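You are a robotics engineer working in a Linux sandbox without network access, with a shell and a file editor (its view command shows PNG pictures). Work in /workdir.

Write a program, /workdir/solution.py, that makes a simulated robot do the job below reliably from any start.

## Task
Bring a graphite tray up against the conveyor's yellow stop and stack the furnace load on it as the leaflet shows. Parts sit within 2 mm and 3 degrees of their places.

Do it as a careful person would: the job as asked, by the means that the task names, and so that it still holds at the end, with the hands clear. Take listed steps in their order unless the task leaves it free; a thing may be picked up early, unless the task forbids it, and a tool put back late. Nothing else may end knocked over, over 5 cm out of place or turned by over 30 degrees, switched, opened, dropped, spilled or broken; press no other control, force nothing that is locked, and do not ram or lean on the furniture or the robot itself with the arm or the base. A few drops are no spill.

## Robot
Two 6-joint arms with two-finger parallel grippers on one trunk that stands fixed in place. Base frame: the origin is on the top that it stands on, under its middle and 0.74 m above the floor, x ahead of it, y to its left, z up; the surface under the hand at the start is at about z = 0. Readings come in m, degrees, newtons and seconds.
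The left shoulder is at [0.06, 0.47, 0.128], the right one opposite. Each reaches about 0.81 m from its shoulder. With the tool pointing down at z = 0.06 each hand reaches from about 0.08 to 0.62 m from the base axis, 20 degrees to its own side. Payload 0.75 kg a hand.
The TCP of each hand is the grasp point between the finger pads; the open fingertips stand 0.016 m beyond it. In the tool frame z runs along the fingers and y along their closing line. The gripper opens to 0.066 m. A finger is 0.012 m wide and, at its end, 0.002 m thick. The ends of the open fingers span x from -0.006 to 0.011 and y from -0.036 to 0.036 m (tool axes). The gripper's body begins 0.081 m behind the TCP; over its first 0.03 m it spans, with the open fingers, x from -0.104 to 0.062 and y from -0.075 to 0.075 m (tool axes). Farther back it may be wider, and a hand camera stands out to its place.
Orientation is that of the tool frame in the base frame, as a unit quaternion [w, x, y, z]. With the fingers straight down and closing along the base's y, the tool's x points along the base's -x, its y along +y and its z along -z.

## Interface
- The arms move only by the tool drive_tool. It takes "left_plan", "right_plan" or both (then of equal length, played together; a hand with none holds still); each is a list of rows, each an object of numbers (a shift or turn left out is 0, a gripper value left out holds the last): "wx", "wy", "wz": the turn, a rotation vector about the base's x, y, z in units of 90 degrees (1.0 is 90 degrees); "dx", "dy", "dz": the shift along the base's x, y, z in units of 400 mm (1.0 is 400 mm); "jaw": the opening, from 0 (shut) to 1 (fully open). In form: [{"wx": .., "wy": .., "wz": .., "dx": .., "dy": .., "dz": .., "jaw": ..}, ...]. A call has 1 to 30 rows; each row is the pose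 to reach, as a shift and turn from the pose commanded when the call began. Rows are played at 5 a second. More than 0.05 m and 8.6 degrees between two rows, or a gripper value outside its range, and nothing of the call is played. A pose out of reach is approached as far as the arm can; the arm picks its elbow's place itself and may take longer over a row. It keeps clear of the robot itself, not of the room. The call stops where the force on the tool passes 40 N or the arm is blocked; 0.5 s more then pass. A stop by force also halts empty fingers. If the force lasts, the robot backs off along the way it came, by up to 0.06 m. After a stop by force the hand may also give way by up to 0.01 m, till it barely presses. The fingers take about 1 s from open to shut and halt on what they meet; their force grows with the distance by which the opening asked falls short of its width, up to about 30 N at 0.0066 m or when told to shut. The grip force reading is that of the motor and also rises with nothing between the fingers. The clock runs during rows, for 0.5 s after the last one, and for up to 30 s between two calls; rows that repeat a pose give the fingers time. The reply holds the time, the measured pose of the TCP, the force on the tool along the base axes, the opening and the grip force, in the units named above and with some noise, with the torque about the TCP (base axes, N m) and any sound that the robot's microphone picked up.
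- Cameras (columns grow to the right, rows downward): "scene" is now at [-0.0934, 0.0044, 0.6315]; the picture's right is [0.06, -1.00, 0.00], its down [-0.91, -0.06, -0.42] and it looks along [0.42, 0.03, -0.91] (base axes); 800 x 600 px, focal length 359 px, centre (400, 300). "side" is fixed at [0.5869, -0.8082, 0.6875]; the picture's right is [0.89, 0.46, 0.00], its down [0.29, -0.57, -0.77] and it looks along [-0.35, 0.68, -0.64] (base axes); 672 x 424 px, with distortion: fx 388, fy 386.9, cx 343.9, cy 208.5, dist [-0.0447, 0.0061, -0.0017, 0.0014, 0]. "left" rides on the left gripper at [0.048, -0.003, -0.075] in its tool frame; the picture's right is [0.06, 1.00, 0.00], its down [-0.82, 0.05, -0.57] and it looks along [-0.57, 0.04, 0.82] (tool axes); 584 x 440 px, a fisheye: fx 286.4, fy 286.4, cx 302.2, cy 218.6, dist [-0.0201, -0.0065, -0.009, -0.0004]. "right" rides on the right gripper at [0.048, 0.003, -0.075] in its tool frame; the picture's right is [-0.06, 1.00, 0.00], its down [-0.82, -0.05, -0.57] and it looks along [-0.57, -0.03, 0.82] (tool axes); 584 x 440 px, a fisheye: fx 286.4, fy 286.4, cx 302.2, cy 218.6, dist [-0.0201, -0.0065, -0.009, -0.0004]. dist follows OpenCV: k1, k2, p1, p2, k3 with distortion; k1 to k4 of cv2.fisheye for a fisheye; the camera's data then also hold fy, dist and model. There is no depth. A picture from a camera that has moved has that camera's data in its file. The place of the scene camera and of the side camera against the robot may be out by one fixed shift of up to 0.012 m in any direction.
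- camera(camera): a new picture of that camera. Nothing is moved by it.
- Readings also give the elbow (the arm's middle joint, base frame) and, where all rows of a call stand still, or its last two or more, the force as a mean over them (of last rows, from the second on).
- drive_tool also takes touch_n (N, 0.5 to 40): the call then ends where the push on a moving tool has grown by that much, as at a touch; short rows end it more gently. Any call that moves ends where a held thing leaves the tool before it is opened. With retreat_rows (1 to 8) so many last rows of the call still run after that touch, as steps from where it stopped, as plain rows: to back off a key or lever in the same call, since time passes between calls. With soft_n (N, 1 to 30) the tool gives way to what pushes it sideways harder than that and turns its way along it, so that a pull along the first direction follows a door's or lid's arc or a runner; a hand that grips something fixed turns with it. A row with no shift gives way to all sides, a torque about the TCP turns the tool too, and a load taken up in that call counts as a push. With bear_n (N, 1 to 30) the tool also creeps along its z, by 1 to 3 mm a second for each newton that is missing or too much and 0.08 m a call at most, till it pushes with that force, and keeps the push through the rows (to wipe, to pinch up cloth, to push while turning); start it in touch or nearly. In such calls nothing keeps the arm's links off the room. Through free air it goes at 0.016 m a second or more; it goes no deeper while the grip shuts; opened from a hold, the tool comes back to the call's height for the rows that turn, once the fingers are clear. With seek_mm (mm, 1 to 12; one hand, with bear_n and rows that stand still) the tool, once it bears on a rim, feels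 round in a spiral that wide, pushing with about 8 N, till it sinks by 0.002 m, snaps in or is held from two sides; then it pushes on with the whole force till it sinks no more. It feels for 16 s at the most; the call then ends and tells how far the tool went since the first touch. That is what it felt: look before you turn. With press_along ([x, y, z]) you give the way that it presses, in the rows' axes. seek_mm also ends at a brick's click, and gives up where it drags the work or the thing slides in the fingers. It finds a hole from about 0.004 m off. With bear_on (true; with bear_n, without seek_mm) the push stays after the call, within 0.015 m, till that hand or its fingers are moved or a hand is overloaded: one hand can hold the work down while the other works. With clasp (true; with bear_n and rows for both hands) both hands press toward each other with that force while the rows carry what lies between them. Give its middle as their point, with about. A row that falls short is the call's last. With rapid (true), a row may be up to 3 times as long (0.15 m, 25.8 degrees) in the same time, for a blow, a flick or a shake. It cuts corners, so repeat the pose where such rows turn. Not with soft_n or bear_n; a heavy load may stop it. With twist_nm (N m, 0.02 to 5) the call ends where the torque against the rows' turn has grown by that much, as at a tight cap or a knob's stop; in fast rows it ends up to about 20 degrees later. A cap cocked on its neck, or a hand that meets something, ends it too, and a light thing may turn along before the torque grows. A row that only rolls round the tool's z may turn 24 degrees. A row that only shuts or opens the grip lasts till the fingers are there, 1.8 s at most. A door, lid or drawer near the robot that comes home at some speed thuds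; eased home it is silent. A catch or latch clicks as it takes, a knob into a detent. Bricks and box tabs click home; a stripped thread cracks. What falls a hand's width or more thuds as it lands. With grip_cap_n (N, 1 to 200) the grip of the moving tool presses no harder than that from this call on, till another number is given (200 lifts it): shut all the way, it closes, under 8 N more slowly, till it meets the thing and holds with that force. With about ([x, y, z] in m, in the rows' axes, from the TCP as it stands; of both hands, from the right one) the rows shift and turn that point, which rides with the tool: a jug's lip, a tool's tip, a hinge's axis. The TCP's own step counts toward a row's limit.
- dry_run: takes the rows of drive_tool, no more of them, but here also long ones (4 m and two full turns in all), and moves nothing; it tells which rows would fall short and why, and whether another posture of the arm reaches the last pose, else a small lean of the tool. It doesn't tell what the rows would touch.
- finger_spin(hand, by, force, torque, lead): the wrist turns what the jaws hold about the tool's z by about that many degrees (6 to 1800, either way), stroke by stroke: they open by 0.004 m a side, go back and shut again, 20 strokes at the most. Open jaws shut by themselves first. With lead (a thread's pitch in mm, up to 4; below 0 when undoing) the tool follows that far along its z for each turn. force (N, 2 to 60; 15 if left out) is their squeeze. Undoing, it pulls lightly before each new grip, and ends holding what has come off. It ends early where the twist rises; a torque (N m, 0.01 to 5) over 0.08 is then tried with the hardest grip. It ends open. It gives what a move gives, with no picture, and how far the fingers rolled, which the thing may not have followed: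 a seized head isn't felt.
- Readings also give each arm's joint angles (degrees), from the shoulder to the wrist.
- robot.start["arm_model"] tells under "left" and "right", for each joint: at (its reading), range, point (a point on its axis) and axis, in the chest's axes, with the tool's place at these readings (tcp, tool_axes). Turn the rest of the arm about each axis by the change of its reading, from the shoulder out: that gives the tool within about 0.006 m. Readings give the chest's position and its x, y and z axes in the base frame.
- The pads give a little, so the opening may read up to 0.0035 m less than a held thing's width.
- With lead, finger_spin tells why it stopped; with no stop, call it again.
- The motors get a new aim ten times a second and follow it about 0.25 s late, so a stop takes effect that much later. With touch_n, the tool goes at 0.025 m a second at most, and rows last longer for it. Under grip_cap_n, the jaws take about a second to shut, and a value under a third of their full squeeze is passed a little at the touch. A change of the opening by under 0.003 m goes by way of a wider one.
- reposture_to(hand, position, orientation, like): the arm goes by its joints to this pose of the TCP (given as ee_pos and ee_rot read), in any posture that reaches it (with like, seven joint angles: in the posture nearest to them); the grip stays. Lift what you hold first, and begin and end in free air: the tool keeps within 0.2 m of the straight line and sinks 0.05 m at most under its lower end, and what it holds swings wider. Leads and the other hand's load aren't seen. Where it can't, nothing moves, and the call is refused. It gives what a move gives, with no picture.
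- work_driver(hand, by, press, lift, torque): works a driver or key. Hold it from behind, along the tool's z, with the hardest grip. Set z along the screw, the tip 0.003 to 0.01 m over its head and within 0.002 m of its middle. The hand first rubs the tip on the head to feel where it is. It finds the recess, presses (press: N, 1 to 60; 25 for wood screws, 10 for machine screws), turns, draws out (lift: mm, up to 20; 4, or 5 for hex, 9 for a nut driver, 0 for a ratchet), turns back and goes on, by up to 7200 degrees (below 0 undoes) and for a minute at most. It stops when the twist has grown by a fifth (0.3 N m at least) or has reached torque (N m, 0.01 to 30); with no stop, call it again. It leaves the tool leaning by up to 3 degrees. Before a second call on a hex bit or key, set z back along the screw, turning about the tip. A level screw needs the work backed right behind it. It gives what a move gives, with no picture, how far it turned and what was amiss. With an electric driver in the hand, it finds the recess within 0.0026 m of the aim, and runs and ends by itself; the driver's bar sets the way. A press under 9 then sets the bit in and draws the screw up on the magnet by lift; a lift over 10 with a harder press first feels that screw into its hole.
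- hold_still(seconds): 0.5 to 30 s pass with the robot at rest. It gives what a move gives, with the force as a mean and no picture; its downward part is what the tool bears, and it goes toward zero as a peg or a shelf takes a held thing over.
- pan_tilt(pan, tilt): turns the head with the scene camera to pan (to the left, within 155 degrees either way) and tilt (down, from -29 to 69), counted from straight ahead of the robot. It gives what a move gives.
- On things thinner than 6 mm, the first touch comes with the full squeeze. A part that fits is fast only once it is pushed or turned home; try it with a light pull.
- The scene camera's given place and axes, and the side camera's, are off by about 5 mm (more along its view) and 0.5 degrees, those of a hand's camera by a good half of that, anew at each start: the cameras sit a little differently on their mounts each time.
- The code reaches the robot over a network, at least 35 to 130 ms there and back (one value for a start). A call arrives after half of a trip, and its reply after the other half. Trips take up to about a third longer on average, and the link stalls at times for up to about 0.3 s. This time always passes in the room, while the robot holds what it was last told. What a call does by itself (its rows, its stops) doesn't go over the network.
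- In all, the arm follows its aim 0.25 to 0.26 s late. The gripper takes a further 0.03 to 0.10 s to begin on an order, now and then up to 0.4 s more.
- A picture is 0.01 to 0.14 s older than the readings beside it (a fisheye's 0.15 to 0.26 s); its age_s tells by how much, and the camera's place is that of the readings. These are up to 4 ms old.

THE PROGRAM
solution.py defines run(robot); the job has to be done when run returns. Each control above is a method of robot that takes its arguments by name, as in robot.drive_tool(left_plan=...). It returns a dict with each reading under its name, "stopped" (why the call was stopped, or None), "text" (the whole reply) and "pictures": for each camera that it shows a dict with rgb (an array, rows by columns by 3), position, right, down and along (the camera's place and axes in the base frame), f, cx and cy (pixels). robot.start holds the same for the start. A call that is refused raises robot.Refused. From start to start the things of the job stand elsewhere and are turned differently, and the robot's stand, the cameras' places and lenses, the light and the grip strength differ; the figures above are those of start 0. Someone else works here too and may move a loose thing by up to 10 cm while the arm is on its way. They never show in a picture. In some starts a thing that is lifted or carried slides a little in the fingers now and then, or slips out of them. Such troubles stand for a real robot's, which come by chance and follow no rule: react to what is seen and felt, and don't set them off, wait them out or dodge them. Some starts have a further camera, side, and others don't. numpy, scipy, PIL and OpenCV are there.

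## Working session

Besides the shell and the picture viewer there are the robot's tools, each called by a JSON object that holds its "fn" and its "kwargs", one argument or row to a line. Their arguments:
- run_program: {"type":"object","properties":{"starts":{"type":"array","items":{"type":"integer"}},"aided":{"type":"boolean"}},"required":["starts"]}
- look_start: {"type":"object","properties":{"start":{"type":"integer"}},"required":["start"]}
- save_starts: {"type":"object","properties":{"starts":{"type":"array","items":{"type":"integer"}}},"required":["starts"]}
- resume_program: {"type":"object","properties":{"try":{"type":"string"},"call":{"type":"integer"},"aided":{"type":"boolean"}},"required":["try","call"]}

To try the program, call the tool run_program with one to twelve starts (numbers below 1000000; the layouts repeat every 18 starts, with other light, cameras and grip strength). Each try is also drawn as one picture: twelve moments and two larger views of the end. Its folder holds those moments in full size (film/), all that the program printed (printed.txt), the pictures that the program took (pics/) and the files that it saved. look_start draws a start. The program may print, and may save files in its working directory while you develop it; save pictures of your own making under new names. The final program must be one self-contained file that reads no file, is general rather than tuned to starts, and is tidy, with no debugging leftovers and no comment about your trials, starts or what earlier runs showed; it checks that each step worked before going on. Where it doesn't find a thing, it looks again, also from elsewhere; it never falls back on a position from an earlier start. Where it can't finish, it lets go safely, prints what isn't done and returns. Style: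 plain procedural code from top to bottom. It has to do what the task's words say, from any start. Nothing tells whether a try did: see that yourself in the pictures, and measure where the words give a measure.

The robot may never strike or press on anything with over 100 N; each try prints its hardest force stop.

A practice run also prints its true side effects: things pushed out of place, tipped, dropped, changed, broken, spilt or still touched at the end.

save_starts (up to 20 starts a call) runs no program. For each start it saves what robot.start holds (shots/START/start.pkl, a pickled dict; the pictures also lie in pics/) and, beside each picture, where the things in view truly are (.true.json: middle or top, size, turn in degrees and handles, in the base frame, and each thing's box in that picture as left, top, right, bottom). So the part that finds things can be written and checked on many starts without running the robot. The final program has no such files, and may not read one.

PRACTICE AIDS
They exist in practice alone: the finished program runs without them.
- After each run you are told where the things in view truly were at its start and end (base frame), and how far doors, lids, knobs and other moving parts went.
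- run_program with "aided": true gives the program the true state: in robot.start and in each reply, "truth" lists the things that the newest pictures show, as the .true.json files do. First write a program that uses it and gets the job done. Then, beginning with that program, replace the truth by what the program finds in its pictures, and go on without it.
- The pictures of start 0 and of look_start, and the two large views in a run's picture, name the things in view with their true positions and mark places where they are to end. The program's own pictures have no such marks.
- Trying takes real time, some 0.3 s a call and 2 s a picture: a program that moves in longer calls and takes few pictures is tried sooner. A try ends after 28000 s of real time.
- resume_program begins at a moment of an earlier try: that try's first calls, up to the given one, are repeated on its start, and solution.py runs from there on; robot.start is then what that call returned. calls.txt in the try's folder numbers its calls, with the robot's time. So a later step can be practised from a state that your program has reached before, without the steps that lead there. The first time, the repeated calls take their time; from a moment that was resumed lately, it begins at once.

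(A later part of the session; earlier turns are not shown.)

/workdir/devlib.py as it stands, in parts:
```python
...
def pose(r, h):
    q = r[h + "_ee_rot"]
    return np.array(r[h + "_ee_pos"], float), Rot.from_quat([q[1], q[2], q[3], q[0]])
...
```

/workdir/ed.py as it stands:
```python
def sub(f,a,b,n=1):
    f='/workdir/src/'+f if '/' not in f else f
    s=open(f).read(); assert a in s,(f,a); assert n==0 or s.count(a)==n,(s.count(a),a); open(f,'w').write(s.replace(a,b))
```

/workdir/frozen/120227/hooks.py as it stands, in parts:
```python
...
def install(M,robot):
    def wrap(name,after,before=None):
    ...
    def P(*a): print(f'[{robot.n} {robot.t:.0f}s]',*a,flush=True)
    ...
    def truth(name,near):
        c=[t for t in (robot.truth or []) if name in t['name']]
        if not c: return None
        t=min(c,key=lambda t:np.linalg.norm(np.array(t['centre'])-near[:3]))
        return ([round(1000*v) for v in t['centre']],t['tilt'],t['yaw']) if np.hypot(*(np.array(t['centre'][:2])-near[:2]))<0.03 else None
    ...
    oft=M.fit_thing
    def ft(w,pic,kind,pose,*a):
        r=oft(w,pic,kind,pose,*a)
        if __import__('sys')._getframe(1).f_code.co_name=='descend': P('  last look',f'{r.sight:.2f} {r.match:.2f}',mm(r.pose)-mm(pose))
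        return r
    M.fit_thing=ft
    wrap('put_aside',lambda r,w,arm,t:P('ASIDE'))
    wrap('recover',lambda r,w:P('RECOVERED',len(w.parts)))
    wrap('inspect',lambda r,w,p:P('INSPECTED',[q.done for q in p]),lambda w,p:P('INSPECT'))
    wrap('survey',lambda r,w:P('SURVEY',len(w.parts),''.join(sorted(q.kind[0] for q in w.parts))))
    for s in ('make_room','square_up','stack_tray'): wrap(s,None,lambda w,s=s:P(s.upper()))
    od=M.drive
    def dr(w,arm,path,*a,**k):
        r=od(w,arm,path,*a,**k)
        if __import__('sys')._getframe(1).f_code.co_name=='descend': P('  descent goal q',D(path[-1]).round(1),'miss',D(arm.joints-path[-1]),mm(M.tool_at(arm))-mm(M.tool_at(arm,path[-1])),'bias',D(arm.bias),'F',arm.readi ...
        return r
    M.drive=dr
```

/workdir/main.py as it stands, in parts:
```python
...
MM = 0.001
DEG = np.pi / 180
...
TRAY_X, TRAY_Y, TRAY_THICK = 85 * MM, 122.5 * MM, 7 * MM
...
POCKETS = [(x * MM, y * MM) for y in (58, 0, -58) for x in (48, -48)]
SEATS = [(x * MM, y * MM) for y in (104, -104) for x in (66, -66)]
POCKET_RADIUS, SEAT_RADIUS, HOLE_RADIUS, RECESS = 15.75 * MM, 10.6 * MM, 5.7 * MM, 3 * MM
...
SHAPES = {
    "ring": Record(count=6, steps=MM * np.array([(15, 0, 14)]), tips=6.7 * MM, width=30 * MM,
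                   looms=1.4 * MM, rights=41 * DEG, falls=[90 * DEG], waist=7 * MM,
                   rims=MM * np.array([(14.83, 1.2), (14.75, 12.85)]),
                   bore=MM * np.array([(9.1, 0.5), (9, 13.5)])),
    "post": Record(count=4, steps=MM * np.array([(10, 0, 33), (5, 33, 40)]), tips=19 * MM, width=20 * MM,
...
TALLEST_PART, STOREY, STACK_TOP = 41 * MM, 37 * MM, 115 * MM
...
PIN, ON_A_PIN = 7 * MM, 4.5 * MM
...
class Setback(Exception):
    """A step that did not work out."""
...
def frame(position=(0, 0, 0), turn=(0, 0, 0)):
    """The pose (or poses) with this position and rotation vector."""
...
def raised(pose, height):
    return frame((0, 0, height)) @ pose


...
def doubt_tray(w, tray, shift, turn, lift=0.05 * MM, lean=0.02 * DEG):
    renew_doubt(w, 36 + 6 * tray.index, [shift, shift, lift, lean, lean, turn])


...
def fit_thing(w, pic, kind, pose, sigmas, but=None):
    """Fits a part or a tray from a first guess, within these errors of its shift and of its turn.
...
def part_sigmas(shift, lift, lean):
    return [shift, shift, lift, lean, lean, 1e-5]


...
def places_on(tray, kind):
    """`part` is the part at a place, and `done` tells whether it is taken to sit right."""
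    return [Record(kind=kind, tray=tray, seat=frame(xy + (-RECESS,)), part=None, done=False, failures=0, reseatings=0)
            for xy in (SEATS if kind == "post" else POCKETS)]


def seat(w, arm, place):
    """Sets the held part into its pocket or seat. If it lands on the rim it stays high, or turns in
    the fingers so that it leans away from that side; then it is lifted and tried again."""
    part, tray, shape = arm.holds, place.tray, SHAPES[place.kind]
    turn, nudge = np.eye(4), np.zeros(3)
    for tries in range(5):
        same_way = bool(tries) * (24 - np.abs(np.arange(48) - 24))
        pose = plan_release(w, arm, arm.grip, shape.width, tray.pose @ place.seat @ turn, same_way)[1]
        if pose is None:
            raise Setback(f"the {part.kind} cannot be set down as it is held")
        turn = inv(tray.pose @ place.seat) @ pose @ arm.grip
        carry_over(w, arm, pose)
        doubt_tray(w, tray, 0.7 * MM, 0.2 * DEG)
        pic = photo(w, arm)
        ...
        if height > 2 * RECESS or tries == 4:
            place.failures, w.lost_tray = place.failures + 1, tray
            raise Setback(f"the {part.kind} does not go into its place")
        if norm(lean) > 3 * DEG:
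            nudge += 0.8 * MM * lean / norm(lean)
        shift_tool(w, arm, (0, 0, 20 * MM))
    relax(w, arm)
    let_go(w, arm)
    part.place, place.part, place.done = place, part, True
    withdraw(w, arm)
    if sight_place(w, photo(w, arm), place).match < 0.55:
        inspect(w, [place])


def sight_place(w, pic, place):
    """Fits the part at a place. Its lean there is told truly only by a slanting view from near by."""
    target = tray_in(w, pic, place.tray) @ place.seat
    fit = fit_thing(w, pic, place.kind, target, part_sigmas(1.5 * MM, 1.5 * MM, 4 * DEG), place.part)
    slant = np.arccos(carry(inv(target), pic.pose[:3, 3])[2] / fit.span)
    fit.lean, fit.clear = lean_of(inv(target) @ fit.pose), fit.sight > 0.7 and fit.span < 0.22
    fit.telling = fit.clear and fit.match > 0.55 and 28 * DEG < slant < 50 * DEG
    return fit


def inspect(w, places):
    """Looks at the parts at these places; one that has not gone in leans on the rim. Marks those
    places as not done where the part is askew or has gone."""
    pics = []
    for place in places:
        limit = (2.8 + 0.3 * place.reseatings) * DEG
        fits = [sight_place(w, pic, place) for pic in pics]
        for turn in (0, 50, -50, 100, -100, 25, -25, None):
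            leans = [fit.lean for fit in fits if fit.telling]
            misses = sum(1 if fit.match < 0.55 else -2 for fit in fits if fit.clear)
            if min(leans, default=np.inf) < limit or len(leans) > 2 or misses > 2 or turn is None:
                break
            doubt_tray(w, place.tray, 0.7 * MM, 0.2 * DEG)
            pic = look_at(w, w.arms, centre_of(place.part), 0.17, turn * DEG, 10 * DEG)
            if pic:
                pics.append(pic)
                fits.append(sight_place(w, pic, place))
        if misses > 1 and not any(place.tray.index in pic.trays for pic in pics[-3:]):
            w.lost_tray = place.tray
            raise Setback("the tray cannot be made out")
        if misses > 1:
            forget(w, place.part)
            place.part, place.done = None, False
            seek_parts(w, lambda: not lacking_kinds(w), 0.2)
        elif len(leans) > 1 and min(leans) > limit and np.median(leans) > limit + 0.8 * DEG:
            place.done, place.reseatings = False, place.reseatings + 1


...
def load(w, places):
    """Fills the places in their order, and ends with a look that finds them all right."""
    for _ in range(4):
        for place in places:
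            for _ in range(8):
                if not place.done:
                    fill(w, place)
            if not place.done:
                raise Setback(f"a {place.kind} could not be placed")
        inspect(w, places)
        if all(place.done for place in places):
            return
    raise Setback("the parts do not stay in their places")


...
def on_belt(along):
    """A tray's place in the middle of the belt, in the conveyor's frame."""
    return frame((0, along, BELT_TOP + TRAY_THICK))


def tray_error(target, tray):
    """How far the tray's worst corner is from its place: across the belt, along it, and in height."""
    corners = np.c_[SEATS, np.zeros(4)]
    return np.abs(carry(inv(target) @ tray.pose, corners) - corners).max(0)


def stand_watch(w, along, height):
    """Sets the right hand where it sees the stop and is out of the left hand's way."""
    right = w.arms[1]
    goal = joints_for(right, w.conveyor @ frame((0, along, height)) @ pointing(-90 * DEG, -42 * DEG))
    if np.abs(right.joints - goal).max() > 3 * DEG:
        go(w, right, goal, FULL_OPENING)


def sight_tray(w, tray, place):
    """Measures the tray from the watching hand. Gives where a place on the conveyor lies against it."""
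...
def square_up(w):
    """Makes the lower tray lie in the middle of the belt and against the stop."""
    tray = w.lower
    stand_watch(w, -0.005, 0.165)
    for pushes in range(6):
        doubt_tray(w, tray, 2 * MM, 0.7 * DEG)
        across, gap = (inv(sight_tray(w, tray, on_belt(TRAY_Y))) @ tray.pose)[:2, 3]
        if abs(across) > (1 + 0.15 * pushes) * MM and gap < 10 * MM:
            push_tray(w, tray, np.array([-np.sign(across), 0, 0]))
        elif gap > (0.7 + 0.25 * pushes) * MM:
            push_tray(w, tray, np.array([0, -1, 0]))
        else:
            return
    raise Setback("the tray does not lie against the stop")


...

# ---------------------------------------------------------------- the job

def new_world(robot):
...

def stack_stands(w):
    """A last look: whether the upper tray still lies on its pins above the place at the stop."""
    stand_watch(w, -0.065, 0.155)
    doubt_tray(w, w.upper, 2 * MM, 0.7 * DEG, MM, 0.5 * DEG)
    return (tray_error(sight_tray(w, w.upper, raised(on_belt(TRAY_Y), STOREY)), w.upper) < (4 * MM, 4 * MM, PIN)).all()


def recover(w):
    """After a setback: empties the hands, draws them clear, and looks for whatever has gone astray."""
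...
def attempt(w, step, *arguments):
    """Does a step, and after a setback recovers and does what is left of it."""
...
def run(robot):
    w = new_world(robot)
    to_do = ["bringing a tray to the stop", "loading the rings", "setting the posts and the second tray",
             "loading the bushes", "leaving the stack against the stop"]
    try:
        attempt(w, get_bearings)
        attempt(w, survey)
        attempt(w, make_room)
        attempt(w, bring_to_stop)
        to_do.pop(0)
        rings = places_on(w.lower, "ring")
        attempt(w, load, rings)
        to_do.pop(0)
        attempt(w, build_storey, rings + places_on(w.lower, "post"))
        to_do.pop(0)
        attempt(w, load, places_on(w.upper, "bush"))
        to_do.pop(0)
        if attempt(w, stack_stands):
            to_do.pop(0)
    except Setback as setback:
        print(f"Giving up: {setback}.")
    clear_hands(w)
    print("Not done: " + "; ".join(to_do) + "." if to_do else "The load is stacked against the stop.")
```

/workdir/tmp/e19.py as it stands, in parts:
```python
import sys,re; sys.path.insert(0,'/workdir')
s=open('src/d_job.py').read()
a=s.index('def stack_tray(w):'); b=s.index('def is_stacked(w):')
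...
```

```bash
cd /workdir; cat > tmp/offs2.py <<'EOF'
import pickle,sys,numpy as np
np.set_printoptions(suppress=True,precision=2,linewidth=200)
for f in sys.argv[2:]:
    O=pickle.load(open(f,'rb')); print(f)
    for key in sorted({(o['kind'],o['seat']) for o in O}):
        if key[0] not in sys.argv[1]: continue
        print(key[0],np.array(key[1]))
        for o in O:
            if (o['kind'],o['seat'])!=key: continue
            if o['who']=='lowered': print('   ',o['n'],o['arm'][0],'LOWERED',o['off'],'jaw axis',o['tool'][:2,1],'z',o['tool'][:2,2])
            else: print('   ',o['n'],o['arm'][0],o['who'][:4],o['off'],f"m {o['match']:.2f} s {o['sight']:.2f}",'eye',o['eye'].round(),'' if o['seen'] else 'NOTRAY',np.subtract(o['truth'][0],o['ttray'][0])[:2] if o['truth'] and o['ttray'] else '', o['tray'][:2,3]*1e3)
EOF
python tmp/offs2.py bush tmp/offs_032_start61.pkl tmp/offs_032_start63.pkl
```

```text
tmp/offs_032_start61.pkl
bush [-48. -58.]
    647 r LOWERED [ 0.05 -0.14 -0.46] jaw axis [-0.92  0.38] z [-0.02 -0.01]
    652 r seat [ 0.03 -0.  ] m 0.84 s 1.00 eye [-14. -34. 146.]  [-48 -58] [  1.12 123.49]
    658 r insp [-0.07 -0.04] m 0.90 s 1.00 eye [117. -43. 145.]  [-48 -58] [  0.27 123.37]
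    660 r insp [-0.27 -0.03] m 0.83 s 1.00 eye [ 43. -68. 155.]  [-48 -58] [  1.03 123.57]
bush [-48.   0.]
    603 r LOWERED [-0.04  0.86 -0.33] jaw axis [-0.97  0.26] z [0.04 0.15]
    608 r seat [0.25 0.92] m 0.73 s 1.00 eye [-18. -57. 139.]  [-47   1] [  0.23 123.86]
    656 r insp [-0.01  0.81] m 0.81 s 1.00 eye [ 40. -87. 141.]  [-47   1] [ -1.06 124.13]
bush [-48.  58.]
    556 r LOWERED [0.66 0.67 0.3 ] jaw axis [-0.97  0.26] z [0.08 0.32]
    561 r seat [-0.56  0.47] m 0.70 s 1.00 eye [-22. -76. 125.]  [-48  59] [  0.02 123.42]
    654 r insp [-1.08  0.07] m 0.79 s 1.00 eye [ 45. -91. 145.]  [-48  59] [  0.15 124.46]
bush [ 48. -58.]
    625 r LOWERED [-0.39  0.01 -0.58] jaw axis [-0.86  0.51] z [0.02 0.08]
    630 r seat [-0.59 -0.57] m 0.80 s 1.00 eye [-26. -41. 144.]  [ 48 -59] [  0.96 122.95]
    656 r insp [-0.42 -0.84] m 0.79 s 1.00 eye [-56. -29. 141.]  [ 48 -59] [ -1.06 124.13]
    658 r insp [-0.78 -0.37] m 0.82 s 1.00 eye [ 21. -43. 145.]  [ 48 -59] [  0.27 123.37]
    660 r insp [-0.45 -0.58] m 0.81 s 1.00 eye [-53. -68. 155.]  [ 48 -59] [  1.03 123.57]
bush [48.  0.]
    578 r LOWERED [ 0.73  0.31 -0.68] jaw axis [-0.87  0.5 ] z [0.11 0.22]
    583 r seat [0.37 0.47] m 0.74 s 1.00 eye [-35. -59. 135.]  [49  0] [  0.84 123.03]
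    654 r insp [0.46 0.03] m 0.79 s 1.00 eye [-51. -33. 145.]  [49  0] [  0.15 124.46]
    656 r insp [0.37 0.43] m 0.77 s 1.00 eye [-56. -87. 141.]  [49  0] [ -1.06 124.13]
    658 r insp [0.37 0.42] m 0.78 s 1.00 eye [  21. -101.  145.]  [49  0] [  0.27 123.37]
bush [48. 58.]
    534 r LOWERED [0.12 0.11 0.35] jaw axis [-0.92  0.38] z [0.15 0.38]
    539 r seat [0.56 0.51] m 0.72 s 1.00 eye [-33. -79. 117.]  [49 59] [  0.42 123.39]
    654 r insp [0.73 0.39] m 0.80 s 1.00 eye [-51. -91. 145.]  [49 59] [  0.15 124.46]
tmp/offs_032_start63.pkl
bush [-48. -58.]
    638 r LOWERED [-1.19 -0.   -1.54] jaw axis [-0.37  0.93] z [-0.12 -0.04]
    643 r seat [-1.08 -0.34] m 0.86 s 1.00 eye [-29.  -8. 153.]  [-50 -58] [  0.78 122.34]
    649 r insp [-1.62 -0.05] m 0.82 s 1.00 eye [ 39. -74. 148.]  [-50 -58] [ -1.31 122.05]
bush [-48.   0.]
    590 r LOWERED [ 0.07  0.12 -1.02] jaw axis [-0.93  0.38] z [0.05 0.14]
    595 r seat [ 0.24 -0.83] m 0.72 s 1.00 eye [-26. -59. 136.]  [-48   0] [ -0.18 124.08]
    645 r insp [-0.33 -1.38] m 0.80 s 0.53 eye [ 42. -39. 135.]  [-48   0] [  0.63 124.54]
    647 r insp [-0.4  -0.48] m 0.81 s 1.00 eye [ 97. -68. 115.]  [-48   0] [  0.56 123.35]
bush [-48.  58.]
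    540 l LOWERED [0.25 0.29 0.72] jaw axis [0.87 0.5 ] z [ 0.01 -0.08]
    545 l seat [-0.44  0.04] m 0.82 s 1.00 eye [-28.  52. 150.]  [-48  59] [  0.72 122.29]
    645 r insp [-0.57  0.15] m 0.78 s 1.00 eye [ 42. -97. 135.]  [-48  59] [  0.63 124.54]
bush [ 48. -58.]
    612 r LOWERED [ 0.72 -0.01  0.78] jaw axis [-0.79  0.61] z [0.03 0.05]
    617 r seat [0.74 0.51] m 0.78 s 1.00 eye [-32. -39. 138.]  [ 49 -58] [  2.86 122.77]
    645 r insp [-0.46  0.35] m 0.79 s 0.64 eye [-54.  19. 135.]  [ 49 -58] [  0.63 124.54]
    649 r insp [1.04 0.39] m 0.78 s 1.00 eye [-57. -74. 148.]  [ 49 -58] [ -1.31 122.05]
bush [48.  0.]
    567 r LOWERED [0.44 0.43 0.47] jaw axis [-0.86  0.51] z [0.12 0.21]
    572 r seat [0.46 0.72] m 0.75 s 1.00 eye [-38. -63. 134.]  [49  1] [  1.4  122.55]
    645 r insp [-0.28 -0.16] m 0.78 s 1.00 eye [-54. -39. 135.]  [49  1] [  0.63 124.54]
    647 r insp [0.47 0.48] m 0.68 s 1.00 eye [  1. -68. 115.]  [49  1] [  0.56 123.35]
bush [48. 58.]
    519 l LOWERED [-0.62  0.05  0.32] jaw axis [0.8 0.6] z [ 0.02 -0.07]
    524 l seat [-0.76  0.13] m 0.79 s 1.00 eye [-33.  46. 150.]  [48 58] [  1.02 122.  ]
    645 r insp [-1.24 -0.74] m 0.75 s 1.00 eye [-54. -97. 135.]  [48 58] [  0.63 124.54]
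    647 r insp [-0.57  0.05] m 0.75 s 1.00 eye [   1. -126.  115.]  [48 58] [  0.56 123.35]
```

```bash
cd /workdir; cat > tmp/sights.py <<'EOF'
# watch-post measurements of a lying tray against the truth
import glob,re,numpy as np
np.set_printoptions(suppress=True,precision=2,linewidth=200)
L,U,T=[],[],[]
num=lambda s:np.array([float(x) for x in re.findall(r'-?\d+\.?\d*',s)])
for f in sorted(glob.glob('runs/02[0-8]_*/log.txt')+glob.glob('runs/032*/log.txt')):
    ls=open(f).read().split('\n'); S=[(i,l) for i,l in enumerate(ls) if 'SIGHT' in l and 'None' not in l]
    if not S or 'stacked against' not in ''.join(ls[-3:]): continue
    def parse(l):
        b=re.findall(r'\[([^\[\]]*)\]',l); t=num(b[-1]); y0=min((29,79,-21),key=lambda y:abs(y-t[1])); return np.r_[num(b[1])[:2],num(b[2])[2],t[0]-300,t[1]-y0,t[2]]
    u=parse(S[-1][1]); U.append(u)
    k=[i for i,l in enumerate(ls) if 'STACK_TRAY' in l][-1]; L.append(parse([l for i,l in S if i<k][-1]))
    ts=[l for l in ls if 'TRAY SET' in l][-1]
    if 'None' not in ts: p=parse(ts); p[1]-=122.5; T.append(np.r_[p,u[:2]])
for n,A in (('lower',L),('upper end',U),('upper set',T)):
    A=np.array(A); A=A[np.abs(A[:,:2]).max(1)<5]; r=A[:,:2]-A[:,3:5]
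    print(n,len(A),'meas mean',A[:,:3].mean(0),'sd',A[:,:3].std(0),'true mean',A[:,3:5].mean(0),'sd',A[:,3:5].std(0),'resid',r.mean(0),np.sqrt(np.maximum(0,r.var(0)-1/12)))
A=np.array(T); print('set vs end',(A[:,6:8]-A[:,:2]).mean(0),(A[:,6:8]-A[:,:2]).std(0))
U=np.array(U); L=np.array(L); print('true change set->end', np.unique(np.abs(U[:len(A),3:5]-A[:,3:5]).max(1),return_counts=True) if len(A)==len(U) else '')
d=U[:,:2]-L[:,:2]; print('upper-lower meas',d.mean(0),d.std(0),np.percentile(np.linalg.norm(d,axis=1),[50,75,90,100])); d=U[:,3:5]-L[:,3:5]; print('true',d.mean(0),d.std(0))
EOF
python tmp/sights.py
```

```text
lower 38 meas mean [ 0.15  0.   -0.07] sd [0.46 0.24 0.24] true mean [0.   0.47] sd [0.65 0.5 ] resid [ 0.15 -0.47] [0.3  0.41]
upper end 38 meas mean [-0.13  0.12 -0.06] sd [0.63 0.69 0.25] true mean [-0.26  0.32] sd [0.78 0.73] resid [ 0.14 -0.2 ] [0.31 0.11]
upper set 38 meas mean [-0.05  0.35  0.03] sd [0.55 0.69 0.21] true mean [-0.29  0.21] sd [0.76 0.73] resid [0.23 0.14] [0.39 0.46]
set vs end [-0.07 -0.23] [0.43 0.51]
true change set->end (array([0., 1.]), array([26, 12]))
upper-lower meas [-0.27  0.12] [0.5  0.59] [0.74 0.98 1.25 1.37]
true [-0.26 -0.16] [0.68 0.78]
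```

```bash
cd /workdir; cat > tmp/simpol.py <<'EOF'
import numpy as np
from numpy.linalg import norm
R=np.random.default_rng(0); P=np.array([(x,y) for y in (58,0,-58) for x in (48,-48)],float); J=P[:,::-1]*(-1,1)
def land(aim,play):
    for t in range(5):
        d=aim+R.normal(0,(0.55,0.75))
        if norm(d)<play+0.45: return d*min(1,play/norm(d)),t
        aim=aim-0.8*d/norm(d)
    return d*play/norm(d),5
def run(k,cap,lim,ltol,useC,play=1.25,N=3000):
    fb=fc=rs=rim=0
    for _ in range(N):
        while True:
            L=np.array([R.normal(0,0.65),0.]); Lm=L+R.normal(0,(0.3,0.2))
            if abs(Lm[0])<ltol: break
        yl=np.radians(R.normal(0,0.15)); e=R.normal(0,0.58,2)+np.radians(R.normal(0,0.25))*J; Lp=L+yl*J
        Cm=e+Lp+R.normal(0,0.3,2)+np.radians(R.normal(0,0.1))*J; Lm=Lm+(yl+np.radians(R.normal(0,0.1)))*J; Bm=Cm-Lm
        b=c=0
        for i in range(6):
            S=np.array([Bm[i],Cm[i]][:1+useC]); aim=-k*S.mean(0); aim*=min(1,cap/(norm(aim)+1e-9))
            for n in range(6):
                d,t=land(aim,play); rim+=t
                if norm(S+d+R.normal(0,0.28,2),axis=1).max()<lim+0.15*n: break
                rs+=1
            b=max(b,norm(e[i]+d)); c=max(c,norm(e[i]+Lp[i]+d))
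        fb+=b>2; fc+=c>2
    print(f'k {k} cap {cap} lim {lim} ltol {ltol} C {useC}: fail B {fb/N:.3f} C {fc/N:.3f} reseats {rs/N:.2f} rim {rim/N:.2f}')
run(0,1,9,1,0)
for k,cap in ((.5,.6),(.8,.8),(1,1)): run(k,cap,9,1,0); run(k,cap,9,1,1)
for lim in (1.8,1.65,1.5):
    run(.8,.8,lim,1,0); run(.8,.8,lim,1,1); run(.8,.8,lim,.6,1)
EOF
python tmp/simpol.py
```

```text
k 0 cap 1 lim 9 ltol 1 C 0: fail B 0.228 C 0.323 reseats 0.00 rim 0.28
k 0.5 cap 0.6 lim 9 ltol 1 C 0: fail B 0.106 C 0.194 reseats 0.00 rim 0.44
k 0.5 cap 0.6 lim 9 ltol 1 C 1: fail B 0.114 C 0.181 reseats 0.00 rim 0.46
k 0.8 cap 0.8 lim 9 ltol 1 C 0: fail B 0.092 C 0.167 reseats 0.00 rim 0.69
k 0.8 cap 0.8 lim 9 ltol 1 C 1: fail B 0.082 C 0.127 reseats 0.00 rim 0.68
k 1 cap 1 lim 9 ltol 1 C 0: fail B 0.067 C 0.143 reseats 0.00 rim 0.94
k 1 cap 1 lim 9 ltol 1 C 1: fail B 0.065 C 0.113 reseats 0.00 rim 0.93
k 0.8 cap 0.8 lim 1.8 ltol 1 C 0: fail B 0.023 C 0.097 reseats 0.53 rim 0.75
k 0.8 cap 0.8 lim 1.8 ltol 1 C 1: fail B 0.017 C 0.036 reseats 0.86 rim 0.78
k 0.8 cap 0.8 lim 1.8 ltol 0.6 C 1: fail B 0.019 C 0.025 reseats 0.70 rim 0.74
k 0.8 cap 0.8 lim 1.65 ltol 1 C 0: fail B 0.019 C 0.079 reseats 0.73 rim 0.76
k 0.8 cap 0.8 lim 1.65 ltol 1 C 1: fail B 0.017 C 0.029 reseats 1.25 rim 0.84
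k 0.8 cap 0.8 lim 1.65 ltol 0.6 C 1: fail B 0.019 C 0.025 reseats 1.11 rim 0.81
k 0.8 cap 0.8 lim 1.5 ltol 1 C 0: fail B 0.016 C 0.072 reseats 1.18 rim 0.87
k 0.8 cap 0.8 lim 1.5 ltol 1 C 1: fail B 0.013 C 0.025 reseats 1.83 rim 0.93
k 0.8 cap 0.8 lim 1.5 ltol 0.6 C 1: fail B 0.011 C 0.016 reseats 1.52 rim 0.87
```

```bash
cd /workdir; python tmp/offs2.py ring,post tmp/offs_032_start62.pkl | cut -c1-120 | head -90
```

```text
tmp/offs_032_start62.pkl
post [ -66. -104.]
    327 r LOWERED [0.25 0.52 1.11] jaw axis [-0.96  0.26] z [0.02 0.07]
    332 r seat [0.34 0.21] m 0.85 s 1.00 eye [-17. -54. 157.]   [  0.83 122.93]
    342 r insp [0.32 0.26] m 0.85 s 1.00 eye [-25. -34. 149.]   [  0.73 122.78]
    346 r insp [0.37 0.66] m 0.80 s 1.00 eye [ 73. -67. 162.]   [  0.05 122.47]
    405 r insp [-0.    0.25] m 0.84 s 1.00 eye [-23. -33. 149.]   [  0.68 122.57]
    409 r insp [-0.13  0.53] m 0.78 s 1.00 eye [ 74. -68. 161.]   [ -0.16 122.41]
post [-66. 104.]
    278 r LOWERED [-0.53  0.4  -0.24] jaw axis [-0.97  0.26] z [0.11 0.46]
    283 r seat [0.03 0.81] m 0.80 s 1.00 eye [ -29. -101.  124.]  [-66 104] [  0.64 122.79]
    344 r insp [0.22 0.58] m 0.86 s 1.00 eye [ -38. -103.  146.]  [-66 104] [  0.35 122.9 ]
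    407 r insp [0.14 0.61] m 0.84 s 1.00 eye [ -37. -102.  148.]  [-66 104] [  0.33 123.  ]
post [  66. -104.]
    304 r LOWERED [-0.75 -0.67 -0.1 ] jaw axis [-0.87  0.5 ] z [-0.01  0.01]
    309 r seat [ 0.02 -0.19] m 0.90 s 1.00 eye [-23. -39. 161.]   [ -0.66 122.36]
    336 r insp [ 0.12 -0.35] m 0.85 s 1.00 eye [-67.  29. 144.]   [  0.12 122.17]
    338 r insp [ 0.44 -0.12] m 0.82 s 0.83 eye [-61. -11. 157.]   [  0.06 122.11]
    340 r insp [-0.22 -0.14] m 0.81 s 1.00 eye [ 21. -37. 145.]   [ -0.15 122.51]
    346 r insp [0.3  0.05] m 0.84 s 1.00 eye [-59. -67. 162.]   [  0.05 122.47]
    399 r insp [ 0.13 -0.01] m 0.83 s 1.00 eye [-67.  28. 143.]   [  0.08 122.36]
    401 r insp [0.36 0.31] m 0.87 s 0.82 eye [-62. -11. 156.]   [  0.01 122.19]
    403 r insp [-0.34  0.15] m 0.82 s 1.00 eye [ 20. -38. 146.]   [ -0.31 122.79]
    409 r insp [0.43 0.41] m 0.83 s 1.00 eye [-58. -68. 161.]   [ -0.16 122.41]
post [ 66. 104.]
    257 l LOWERED [-0.28  0.02 -1.42] jaw axis [0.7  0.71] z [0.01 0.01]
    262 l seat [-0.16  0.17] m 0.83 s 1.00 eye [-37.  25. 160.]  [ 66 105] [  0.57 122.11]
    334 r insp [0.24 1.15] m 0.86 s 1.00 eye [ -73. -140.  135.]  [ 66 105] [  0.25 123.51]
    336 r insp [-0.19  1.38] m 0.83 s 1.00 eye [ -67. -179.  144.]  [ 66 105] [  0.12 122.17]
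    397 r insp [0.33 0.57] m 0.80 s 1.00 eye [ -74. -140.  135.]  [ 66 104] [  0.24 122.6 ]
    399 r insp [0.14 0.58] m 0.79 s 1.00 eye [ -67. -180.  143.]  [ 66 104] [  0.08 122.36]
ring [-48. -58.]
    212 r LOWERED [-0.87 -0.25 -0.88] jaw axis [-0.92  0.4 ] z [-0.04 -0.09]
    217 r seat [-0.72 -0.67] m 0.68 s 1.00 eye [-17. -26. 154.]  [-49 -59] [  0.78 122.57]
    223 r insp [-0.55 -0.59] m 0.84 s 1.00 eye [ 42. -74. 146.]  [-49 -59] [  0.21 122.4 ]
    338 r insp [-0.32 -0.45] m 0.78 s 1.00 eye [ 53. -57. 157.]  [-49 -59] [  0.06 122.11]
    342 r insp [-0.96 -0.82] m 0.81 s 1.00 eye [-43. -80. 149.]  [-49 -59] [  0.73 122.78]
    401 r insp [-0.38 -0.52] m 0.82 s 1.00 eye [ 52. -57. 156.]  [-49 -59] [  0.01 122.19]
    405 r insp [-0.51 -0.84] m 0.81 s 1.00 eye [-41. -79. 149.]  [-49 -59] [  0.68 122.57]
ring [-48.   0.]
    167 r LOWERED [-0.74 -0.2  -0.78] jaw axis [-0.92  0.39] z [0.01 0.  ]
    172 r seat [-0.54  0.03] m 0.80 s 1.00 eye [-23. -39. 149.]  [-48   0] [  0.92 123.59]
    219 r insp [-0.26 -0.1 ] m 0.78 s 0.58 eye [ 44. -39. 136.]  [-48   0] [  0.23 123.31]
    221 r insp [-0.15  0.05] m 0.86 s 1.00 eye [ 46. -77. 145.]  [-48   0] [  0.08 122.36]
    334 r insp [-0.32  0.16] m 0.79 s 0.53 eye [ 41. -36. 135.]  [-48   0] [  0.25 123.51]
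    336 r insp [0.12 0.05] m 0.86 s 1.00 eye [ 47. -75. 144.]  [-48   0] [  0.12 122.17]
    397 r insp [-0.28  0.13] m 0.77 s 0.54 eye [ 40. -36. 135.]  [-48   0] [  0.24 122.6 ]
    399 r insp [0.   0.02] m 0.85 s 1.00 eye [ 47. -76. 143.]  [-48   0] [  0.08 122.36]
ring [-48.  58.]
    125 r LOWERED [-0.   -0.26 -0.14] jaw axis [-0.92  0.38] z [0.1  0.24]
    130 r seat [ 0.92 -1.07] m 0.82 s 1.00 eye [-34. -74. 135.]  [-47  57] [  0.75 123.53]
    219 r insp [ 0.91 -1.19] m 0.79 s 1.00 eye [ 44. -97. 136.]  [-47  57] [  0.23 123.31]
    334 r insp [ 1.15 -0.95] m 0.80 s 1.00 eye [ 41. -94. 135.]  [-47  57] [  0.25 123.51]
    397 r insp [ 0.99 -0.95] m 0.79 s 1.00 eye [ 40. -94. 135.]  [-47  57] [  0.24 122.6 ]
ring [ 48. -58.]
    187 r LOWERED [-0.23 -0.3  -0.88] jaw axis [-0.79  0.61] z [-0.  0.]
    192 r seat [-0.61 -0.38] m 0.76 s 1.00 eye [-30. -33. 146.]  [ 47 -58] [  0.18 122.52]
    219 r insp [-0.68 -0.23] m 0.85 s 0.52 eye [-52.  19. 136.]  [ 47 -58] [  0.23 123.31]
    221 r insp [-0.54 -0.34] m 0.83 s 1.00 eye [-50. -19. 145.]  [ 47 -58] [  0.08 122.36]
    223 r insp [-0.36 -0.31] m 0.82 s 1.00 eye [-54. -74. 146.]  [ 47 -58] [  0.21 122.4 ]
    334 r insp [-0.85 -0.34] m 0.86 s 0.55 eye [-55.  22. 135.]  [ 47 -58] [  0.25 123.51]
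    336 r insp [-0.4  -0.02] m 0.86 s 1.00 eye [-49. -17. 144.]  [ 47 -58] [  0.12 122.17]
    338 r insp [-0.17 -0.04] m 0.85 s 1.00 eye [-43. -57. 157.]  [ 47 -58] [  0.06 122.11]
    340 r insp [-0.3  -0.08] m 0.84 s 1.00 eye [ 39. -83. 145.]  [ 47 -58] [ -0.15 122.51]
    397 r insp [-0.64 -0.25] m 0.86 s 0.59 eye [-56.  22. 135.]  [ 47 -58] [  0.24 122.6 ]
    399 r insp [-0.38 -0.16] m 0.84 s 1.00 eye [-49. -18. 143.]  [ 47 -58] [  0.08 122.36]
    401 r insp [-0.07 -0.18] m 0.84 s 1.00 eye [-44. -57. 156.]  [ 47 -58] [  0.01 122.19]
    403 r insp [-0.34 -0.26] m 0.80 s 1.00 eye [ 38. -84. 146.]  [ 47 -58] [ -0.31 122.79]
ring [48.  0.]
    146 r LOWERED [-0.35  0.1  -0.32] jaw axis [-0.87  0.5 ] z [0.07 0.16]
    151 r seat [0.07 0.08] m 0.89 s 1.00 eye [-35. -59. 139.]  [48  1] [  0.3  123.96]
    219 r insp [0.27 0.12] m 0.89 s 1.00 eye [-52. -39. 136.]  [48  1] [  0.23 123.31]
    221 r insp [0.38 0.14] m 0.90 s 1.00 eye [-50. -77. 145.]  [48  1] [  0.08 122.36]
    334 r insp [ 0.2  -0.02] m 0.90 s 1.00 eye [-55. -36. 135.]  [48  1] [  0.25 123.51]
    336 r insp [0.45 0.24] m 0.91 s 1.00 eye [-49. -75. 144.]  [48  1] [  0.12 122.17]
    397 r insp [0.32 0.09] m 0.87 s 1.00 eye [-56. -36. 135.]  [48  1] [  0.24 122.6 ]
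    399 r insp [0.44 0.27] m 0.88 s 1.00 eye [-49. -76. 143.]  [48  1] [  0.08 122.36]
ring [48. 58.]
    98 l LOWERED [-0.36  0.48 -1.08] jaw axis [0.79 0.61] z [ 0.17 -0.2 ]
    103 l seat [-0.48  0.52] m 0.82 s 1.00 eye [-54.  61. 135.]  [48 59] [  0.48 122.3 ]
    219 r insp [-0.3   0.49] m 0.87 s 1.00 eye [-52. -97. 136.]  [48 59] [  0.23 123.31]
    334 r insp [0.02 0.32] m 0.83 s 1.00 eye [-55. -94. 135.]  [48 59] [  0.25 123.51]
    397 r insp [-0.19  0.43] m 0.86 s 1.00 eye [-56. -94. 135.]  [48 59] [  0.24 122.6 ]
```

```bash
cd /workdir; cp -r src tmp/src_033; cat > tmp/e20.py <<'EOF'
import sys; sys.path.insert(0,'/workdir')
from ed import sub
F='d_job.py'
sub(F,'''    """`part` is the part at a place, and `done` tells whether it is taken to sit right."""
    return [Record(kind=kind, tray=tray, seat=frame(xy + (-RECESS,)), part=None, done=False, failures=0, reseatings=0)
            for xy in (SEATS if kind == "post" else POCKETS)]
''','''    """`part` is the part at a place, and `done` tells whether it is taken to sit right. `offsets` are
    sightings of that part against the recess, and `strays` tell how far the recess itself lies off."""
    return [Record(kind=kind, tray=tray, seat=frame(xy + (-RECESS,)), part=None, done=False, failures=0, reseatings=0,
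                   offsets=[], strays=np.zeros((1, 2))) for xy in (SEATS if kind == "post" else POCKETS)]


def off_by(place):
    """How far the part at a place is from where it belongs."""
    return norm(place.strays + np.median(place.offsets, 0), axis=1).max() if place.offsets else 0
''')
sub(F,'''    """Sets the held part into its pocket or seat. If it lands on the rim it stays high, or turns in
    the fingers so that it leans away from that side; then it is lifted and tried again."""
    part, tray, shape = arm.holds, place.tray, SHAPES[place.kind]
    turn, nudge = np.eye(4), np.zeros(3)
''','''    """Sets the held part into its pocket or seat, toward the side that makes up for the tray's play.
    If it lands on the rim it stays high, or turns in the fingers so that it leans away from that
    side; then it is lifted and tried again."""
    part, tray, shape, stray = arm.holds, place.tray, SHAPES[place.kind], place.strays.mean(0)
    turn, nudge = np.eye(4), -0.8 * tray.pose[:3, :2] @ stray / max(1, norm(stray) / MM)
''')
sub(F,'''    part.place, place.part, place.done = place, part, True
''','''    part.place, place.part, place.done, place.offsets = place, part, True, []
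''')
sub(F,'''    """Fits the part at a place. Its lean there is told truly only by a slanting view from near by."""
''','''    """Fits the part at a place, and notes where in the recess it lies. Its lean there is told truly
    only by a slanting view from near by."""
''')
sub(F,'''    fit.telling = fit.clear and fit.match > 0.55 and 28 * DEG < slant < 50 * DEG
''','''    fit.telling = fit.clear and fit.match > 0.55 and 28 * DEG < slant < 50 * DEG
    if fit.clear and fit.match > 0.55 and place.tray.index in pic.trays:
        seated = fit_thing(w, pic, place.kind, target, part_sigmas(1.5 * MM, 0.05 * MM, 0.1 * DEG), place.part)
        place.offsets.append((inv(target) @ seated.pose)[:2, 3])
''')
sub(F,'''    places as not done where the part is askew or has gone."""
''','''    places as not done where the part is askew, is too far to one side or has gone."""
''')
sub(F,'''        limit = (2.8 + 0.3 * place.reseatings) * DEG
''','''        limit, leeway = (2.8 + 0.3 * place.reseatings) * DEG, (1.65 + 0.1 * place.reseatings) * MM
''')
sub(F,'''            if min(leans, default=np.inf) < limit or len(leans) > 2 or misses > 2 or turn is None:
''','''            if (min(leans, default=np.inf) < limit and off_by(place) < leeway) or len(leans) > 2 or misses > 2 or turn is None:
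''')
sub(F,'''        elif len(leans) > 1 and min(leans) > limit and np.median(leans) > limit + 0.8 * DEG:
''','''        elif len(leans) > 1 and ((min(leans) > limit and np.median(leans) > limit + 0.8 * DEG) or off_by(place) > leeway):
''')
sub(F,'''                raise Setback(f"a {place.kind} could not be placed")
        inspect(w, places)
''','''                raise Setback(f"a {place.kind} could not be placed")
        if places[0].tray is w.upper:
            gauge_stack(w, places)
        inspect(w, places)
''')
sub(F,'''        across, gap = (inv(sight_tray(w, tray, on_belt(TRAY_Y))) @ tray.pose)[:2, 3]
''','''        tray.drift = inv(sight_tray(w, tray, on_belt(TRAY_Y))) @ tray.pose
        across, gap = tray.drift[:2, 3]
''')
sub(F,'''def stack_stands(w):
    """A last look: whether the upper tray still lies on its pins above the place at the stop."""
    stand_watch(w, -0.065, 0.155)
    doubt_tray(w, w.upper, 2 * MM, 0.7 * DEG, MM, 0.5 * DEG)
    return (tray_error(sight_tray(w, w.upper, raised(on_belt(TRAY_Y), STOREY)), w.upper) < (4 * MM, 4 * MM, PIN)).all()


''','')
sub(F,'''# ---------------------------------------------------------------- the job
''','''def gauge_stack(w, places):
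    """Whether the upper tray lies on its pins above the place at the stop. Notes how far their play
    lets each of its pockets stray, counted from the stop and from the lower tray."""
    stand_watch(w, -0.065, 0.155)
    doubt_tray(w, w.upper, 2 * MM, 0.7 * DEG, MM, 0.5 * DEG)
    target = sight_tray(w, w.upper, raised(on_belt(TRAY_Y), STOREY))
    drifts = inv(np.array([target, target @ w.lower.drift])) @ w.upper.pose
    for place in places:
        place.strays = np.clip((drifts @ place.seat - place.seat)[:, :2, 3], -2 * MM, 2 * MM)
    return (tray_error(target, w.upper) < (4 * MM, 4 * MM, PIN)).all()


# ---------------------------------------------------------------- the job
''')
sub(F,'''        rings = places_on(w.lower, "ring")
''','''        rings, posts, bushes = places_on(w.lower, "ring"), places_on(w.lower, "post"), places_on(w.upper, "bush")
''')
sub(F,'''rings + places_on(w.lower, "post"))
''','''rings + posts)
        attempt(w, gauge_stack, bushes)
''')
sub(F,'''attempt(w, load, places_on(w.upper, "bush"))''','''attempt(w, load, bushes)''')
sub(F,'''attempt(w, stack_stands)''','''attempt(w, gauge_stack, bushes)''')
sub('/workdir/hooks.py','''    wrap('inspect',lambda r,w,p:P('INSPECTED',[q.done for q in p]),lambda w,p:P('INSPECT'))
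''','''    def insp(r,w,p):
        P('INSPECTED',[q.done for q in p])
        for q in p: P('  OFF',q.kind,mm(q.seat)[:2],'done' if q.done else 'REDO',q.reseatings,f'{M.off_by(q)*1e3:.2f}',len(q.offsets),np.median(q.offsets,0)*1e3 if q.offsets else None,q.strays.ravel()*1e3,truth(q.kind,mm(q.tray.pose@q.seat)/1000+(0,0,.01)))
    wrap('inspect',insp,lambda w,p:P('INSPECT'))
    wrap('gauge_stack',lambda r,w,p:P('GAUGE',r,np.mean([q.strays for q in p],0).ravel()*1e3,'lower',mm(w.lower.drift)[:2]))
''')
EOF
python tmp/e20.py && sh mk.sh expfull.py && awk 'length>128' main.py; python tmp/unused.py; grep -n "Record(kind=\"tray\"" src/*.py
```

```text
unused def run
attrs never read {None}
src/c_see.py:423:            w.trays.append(Record(kind="tray", index=index, pose=pose, held=False))
```

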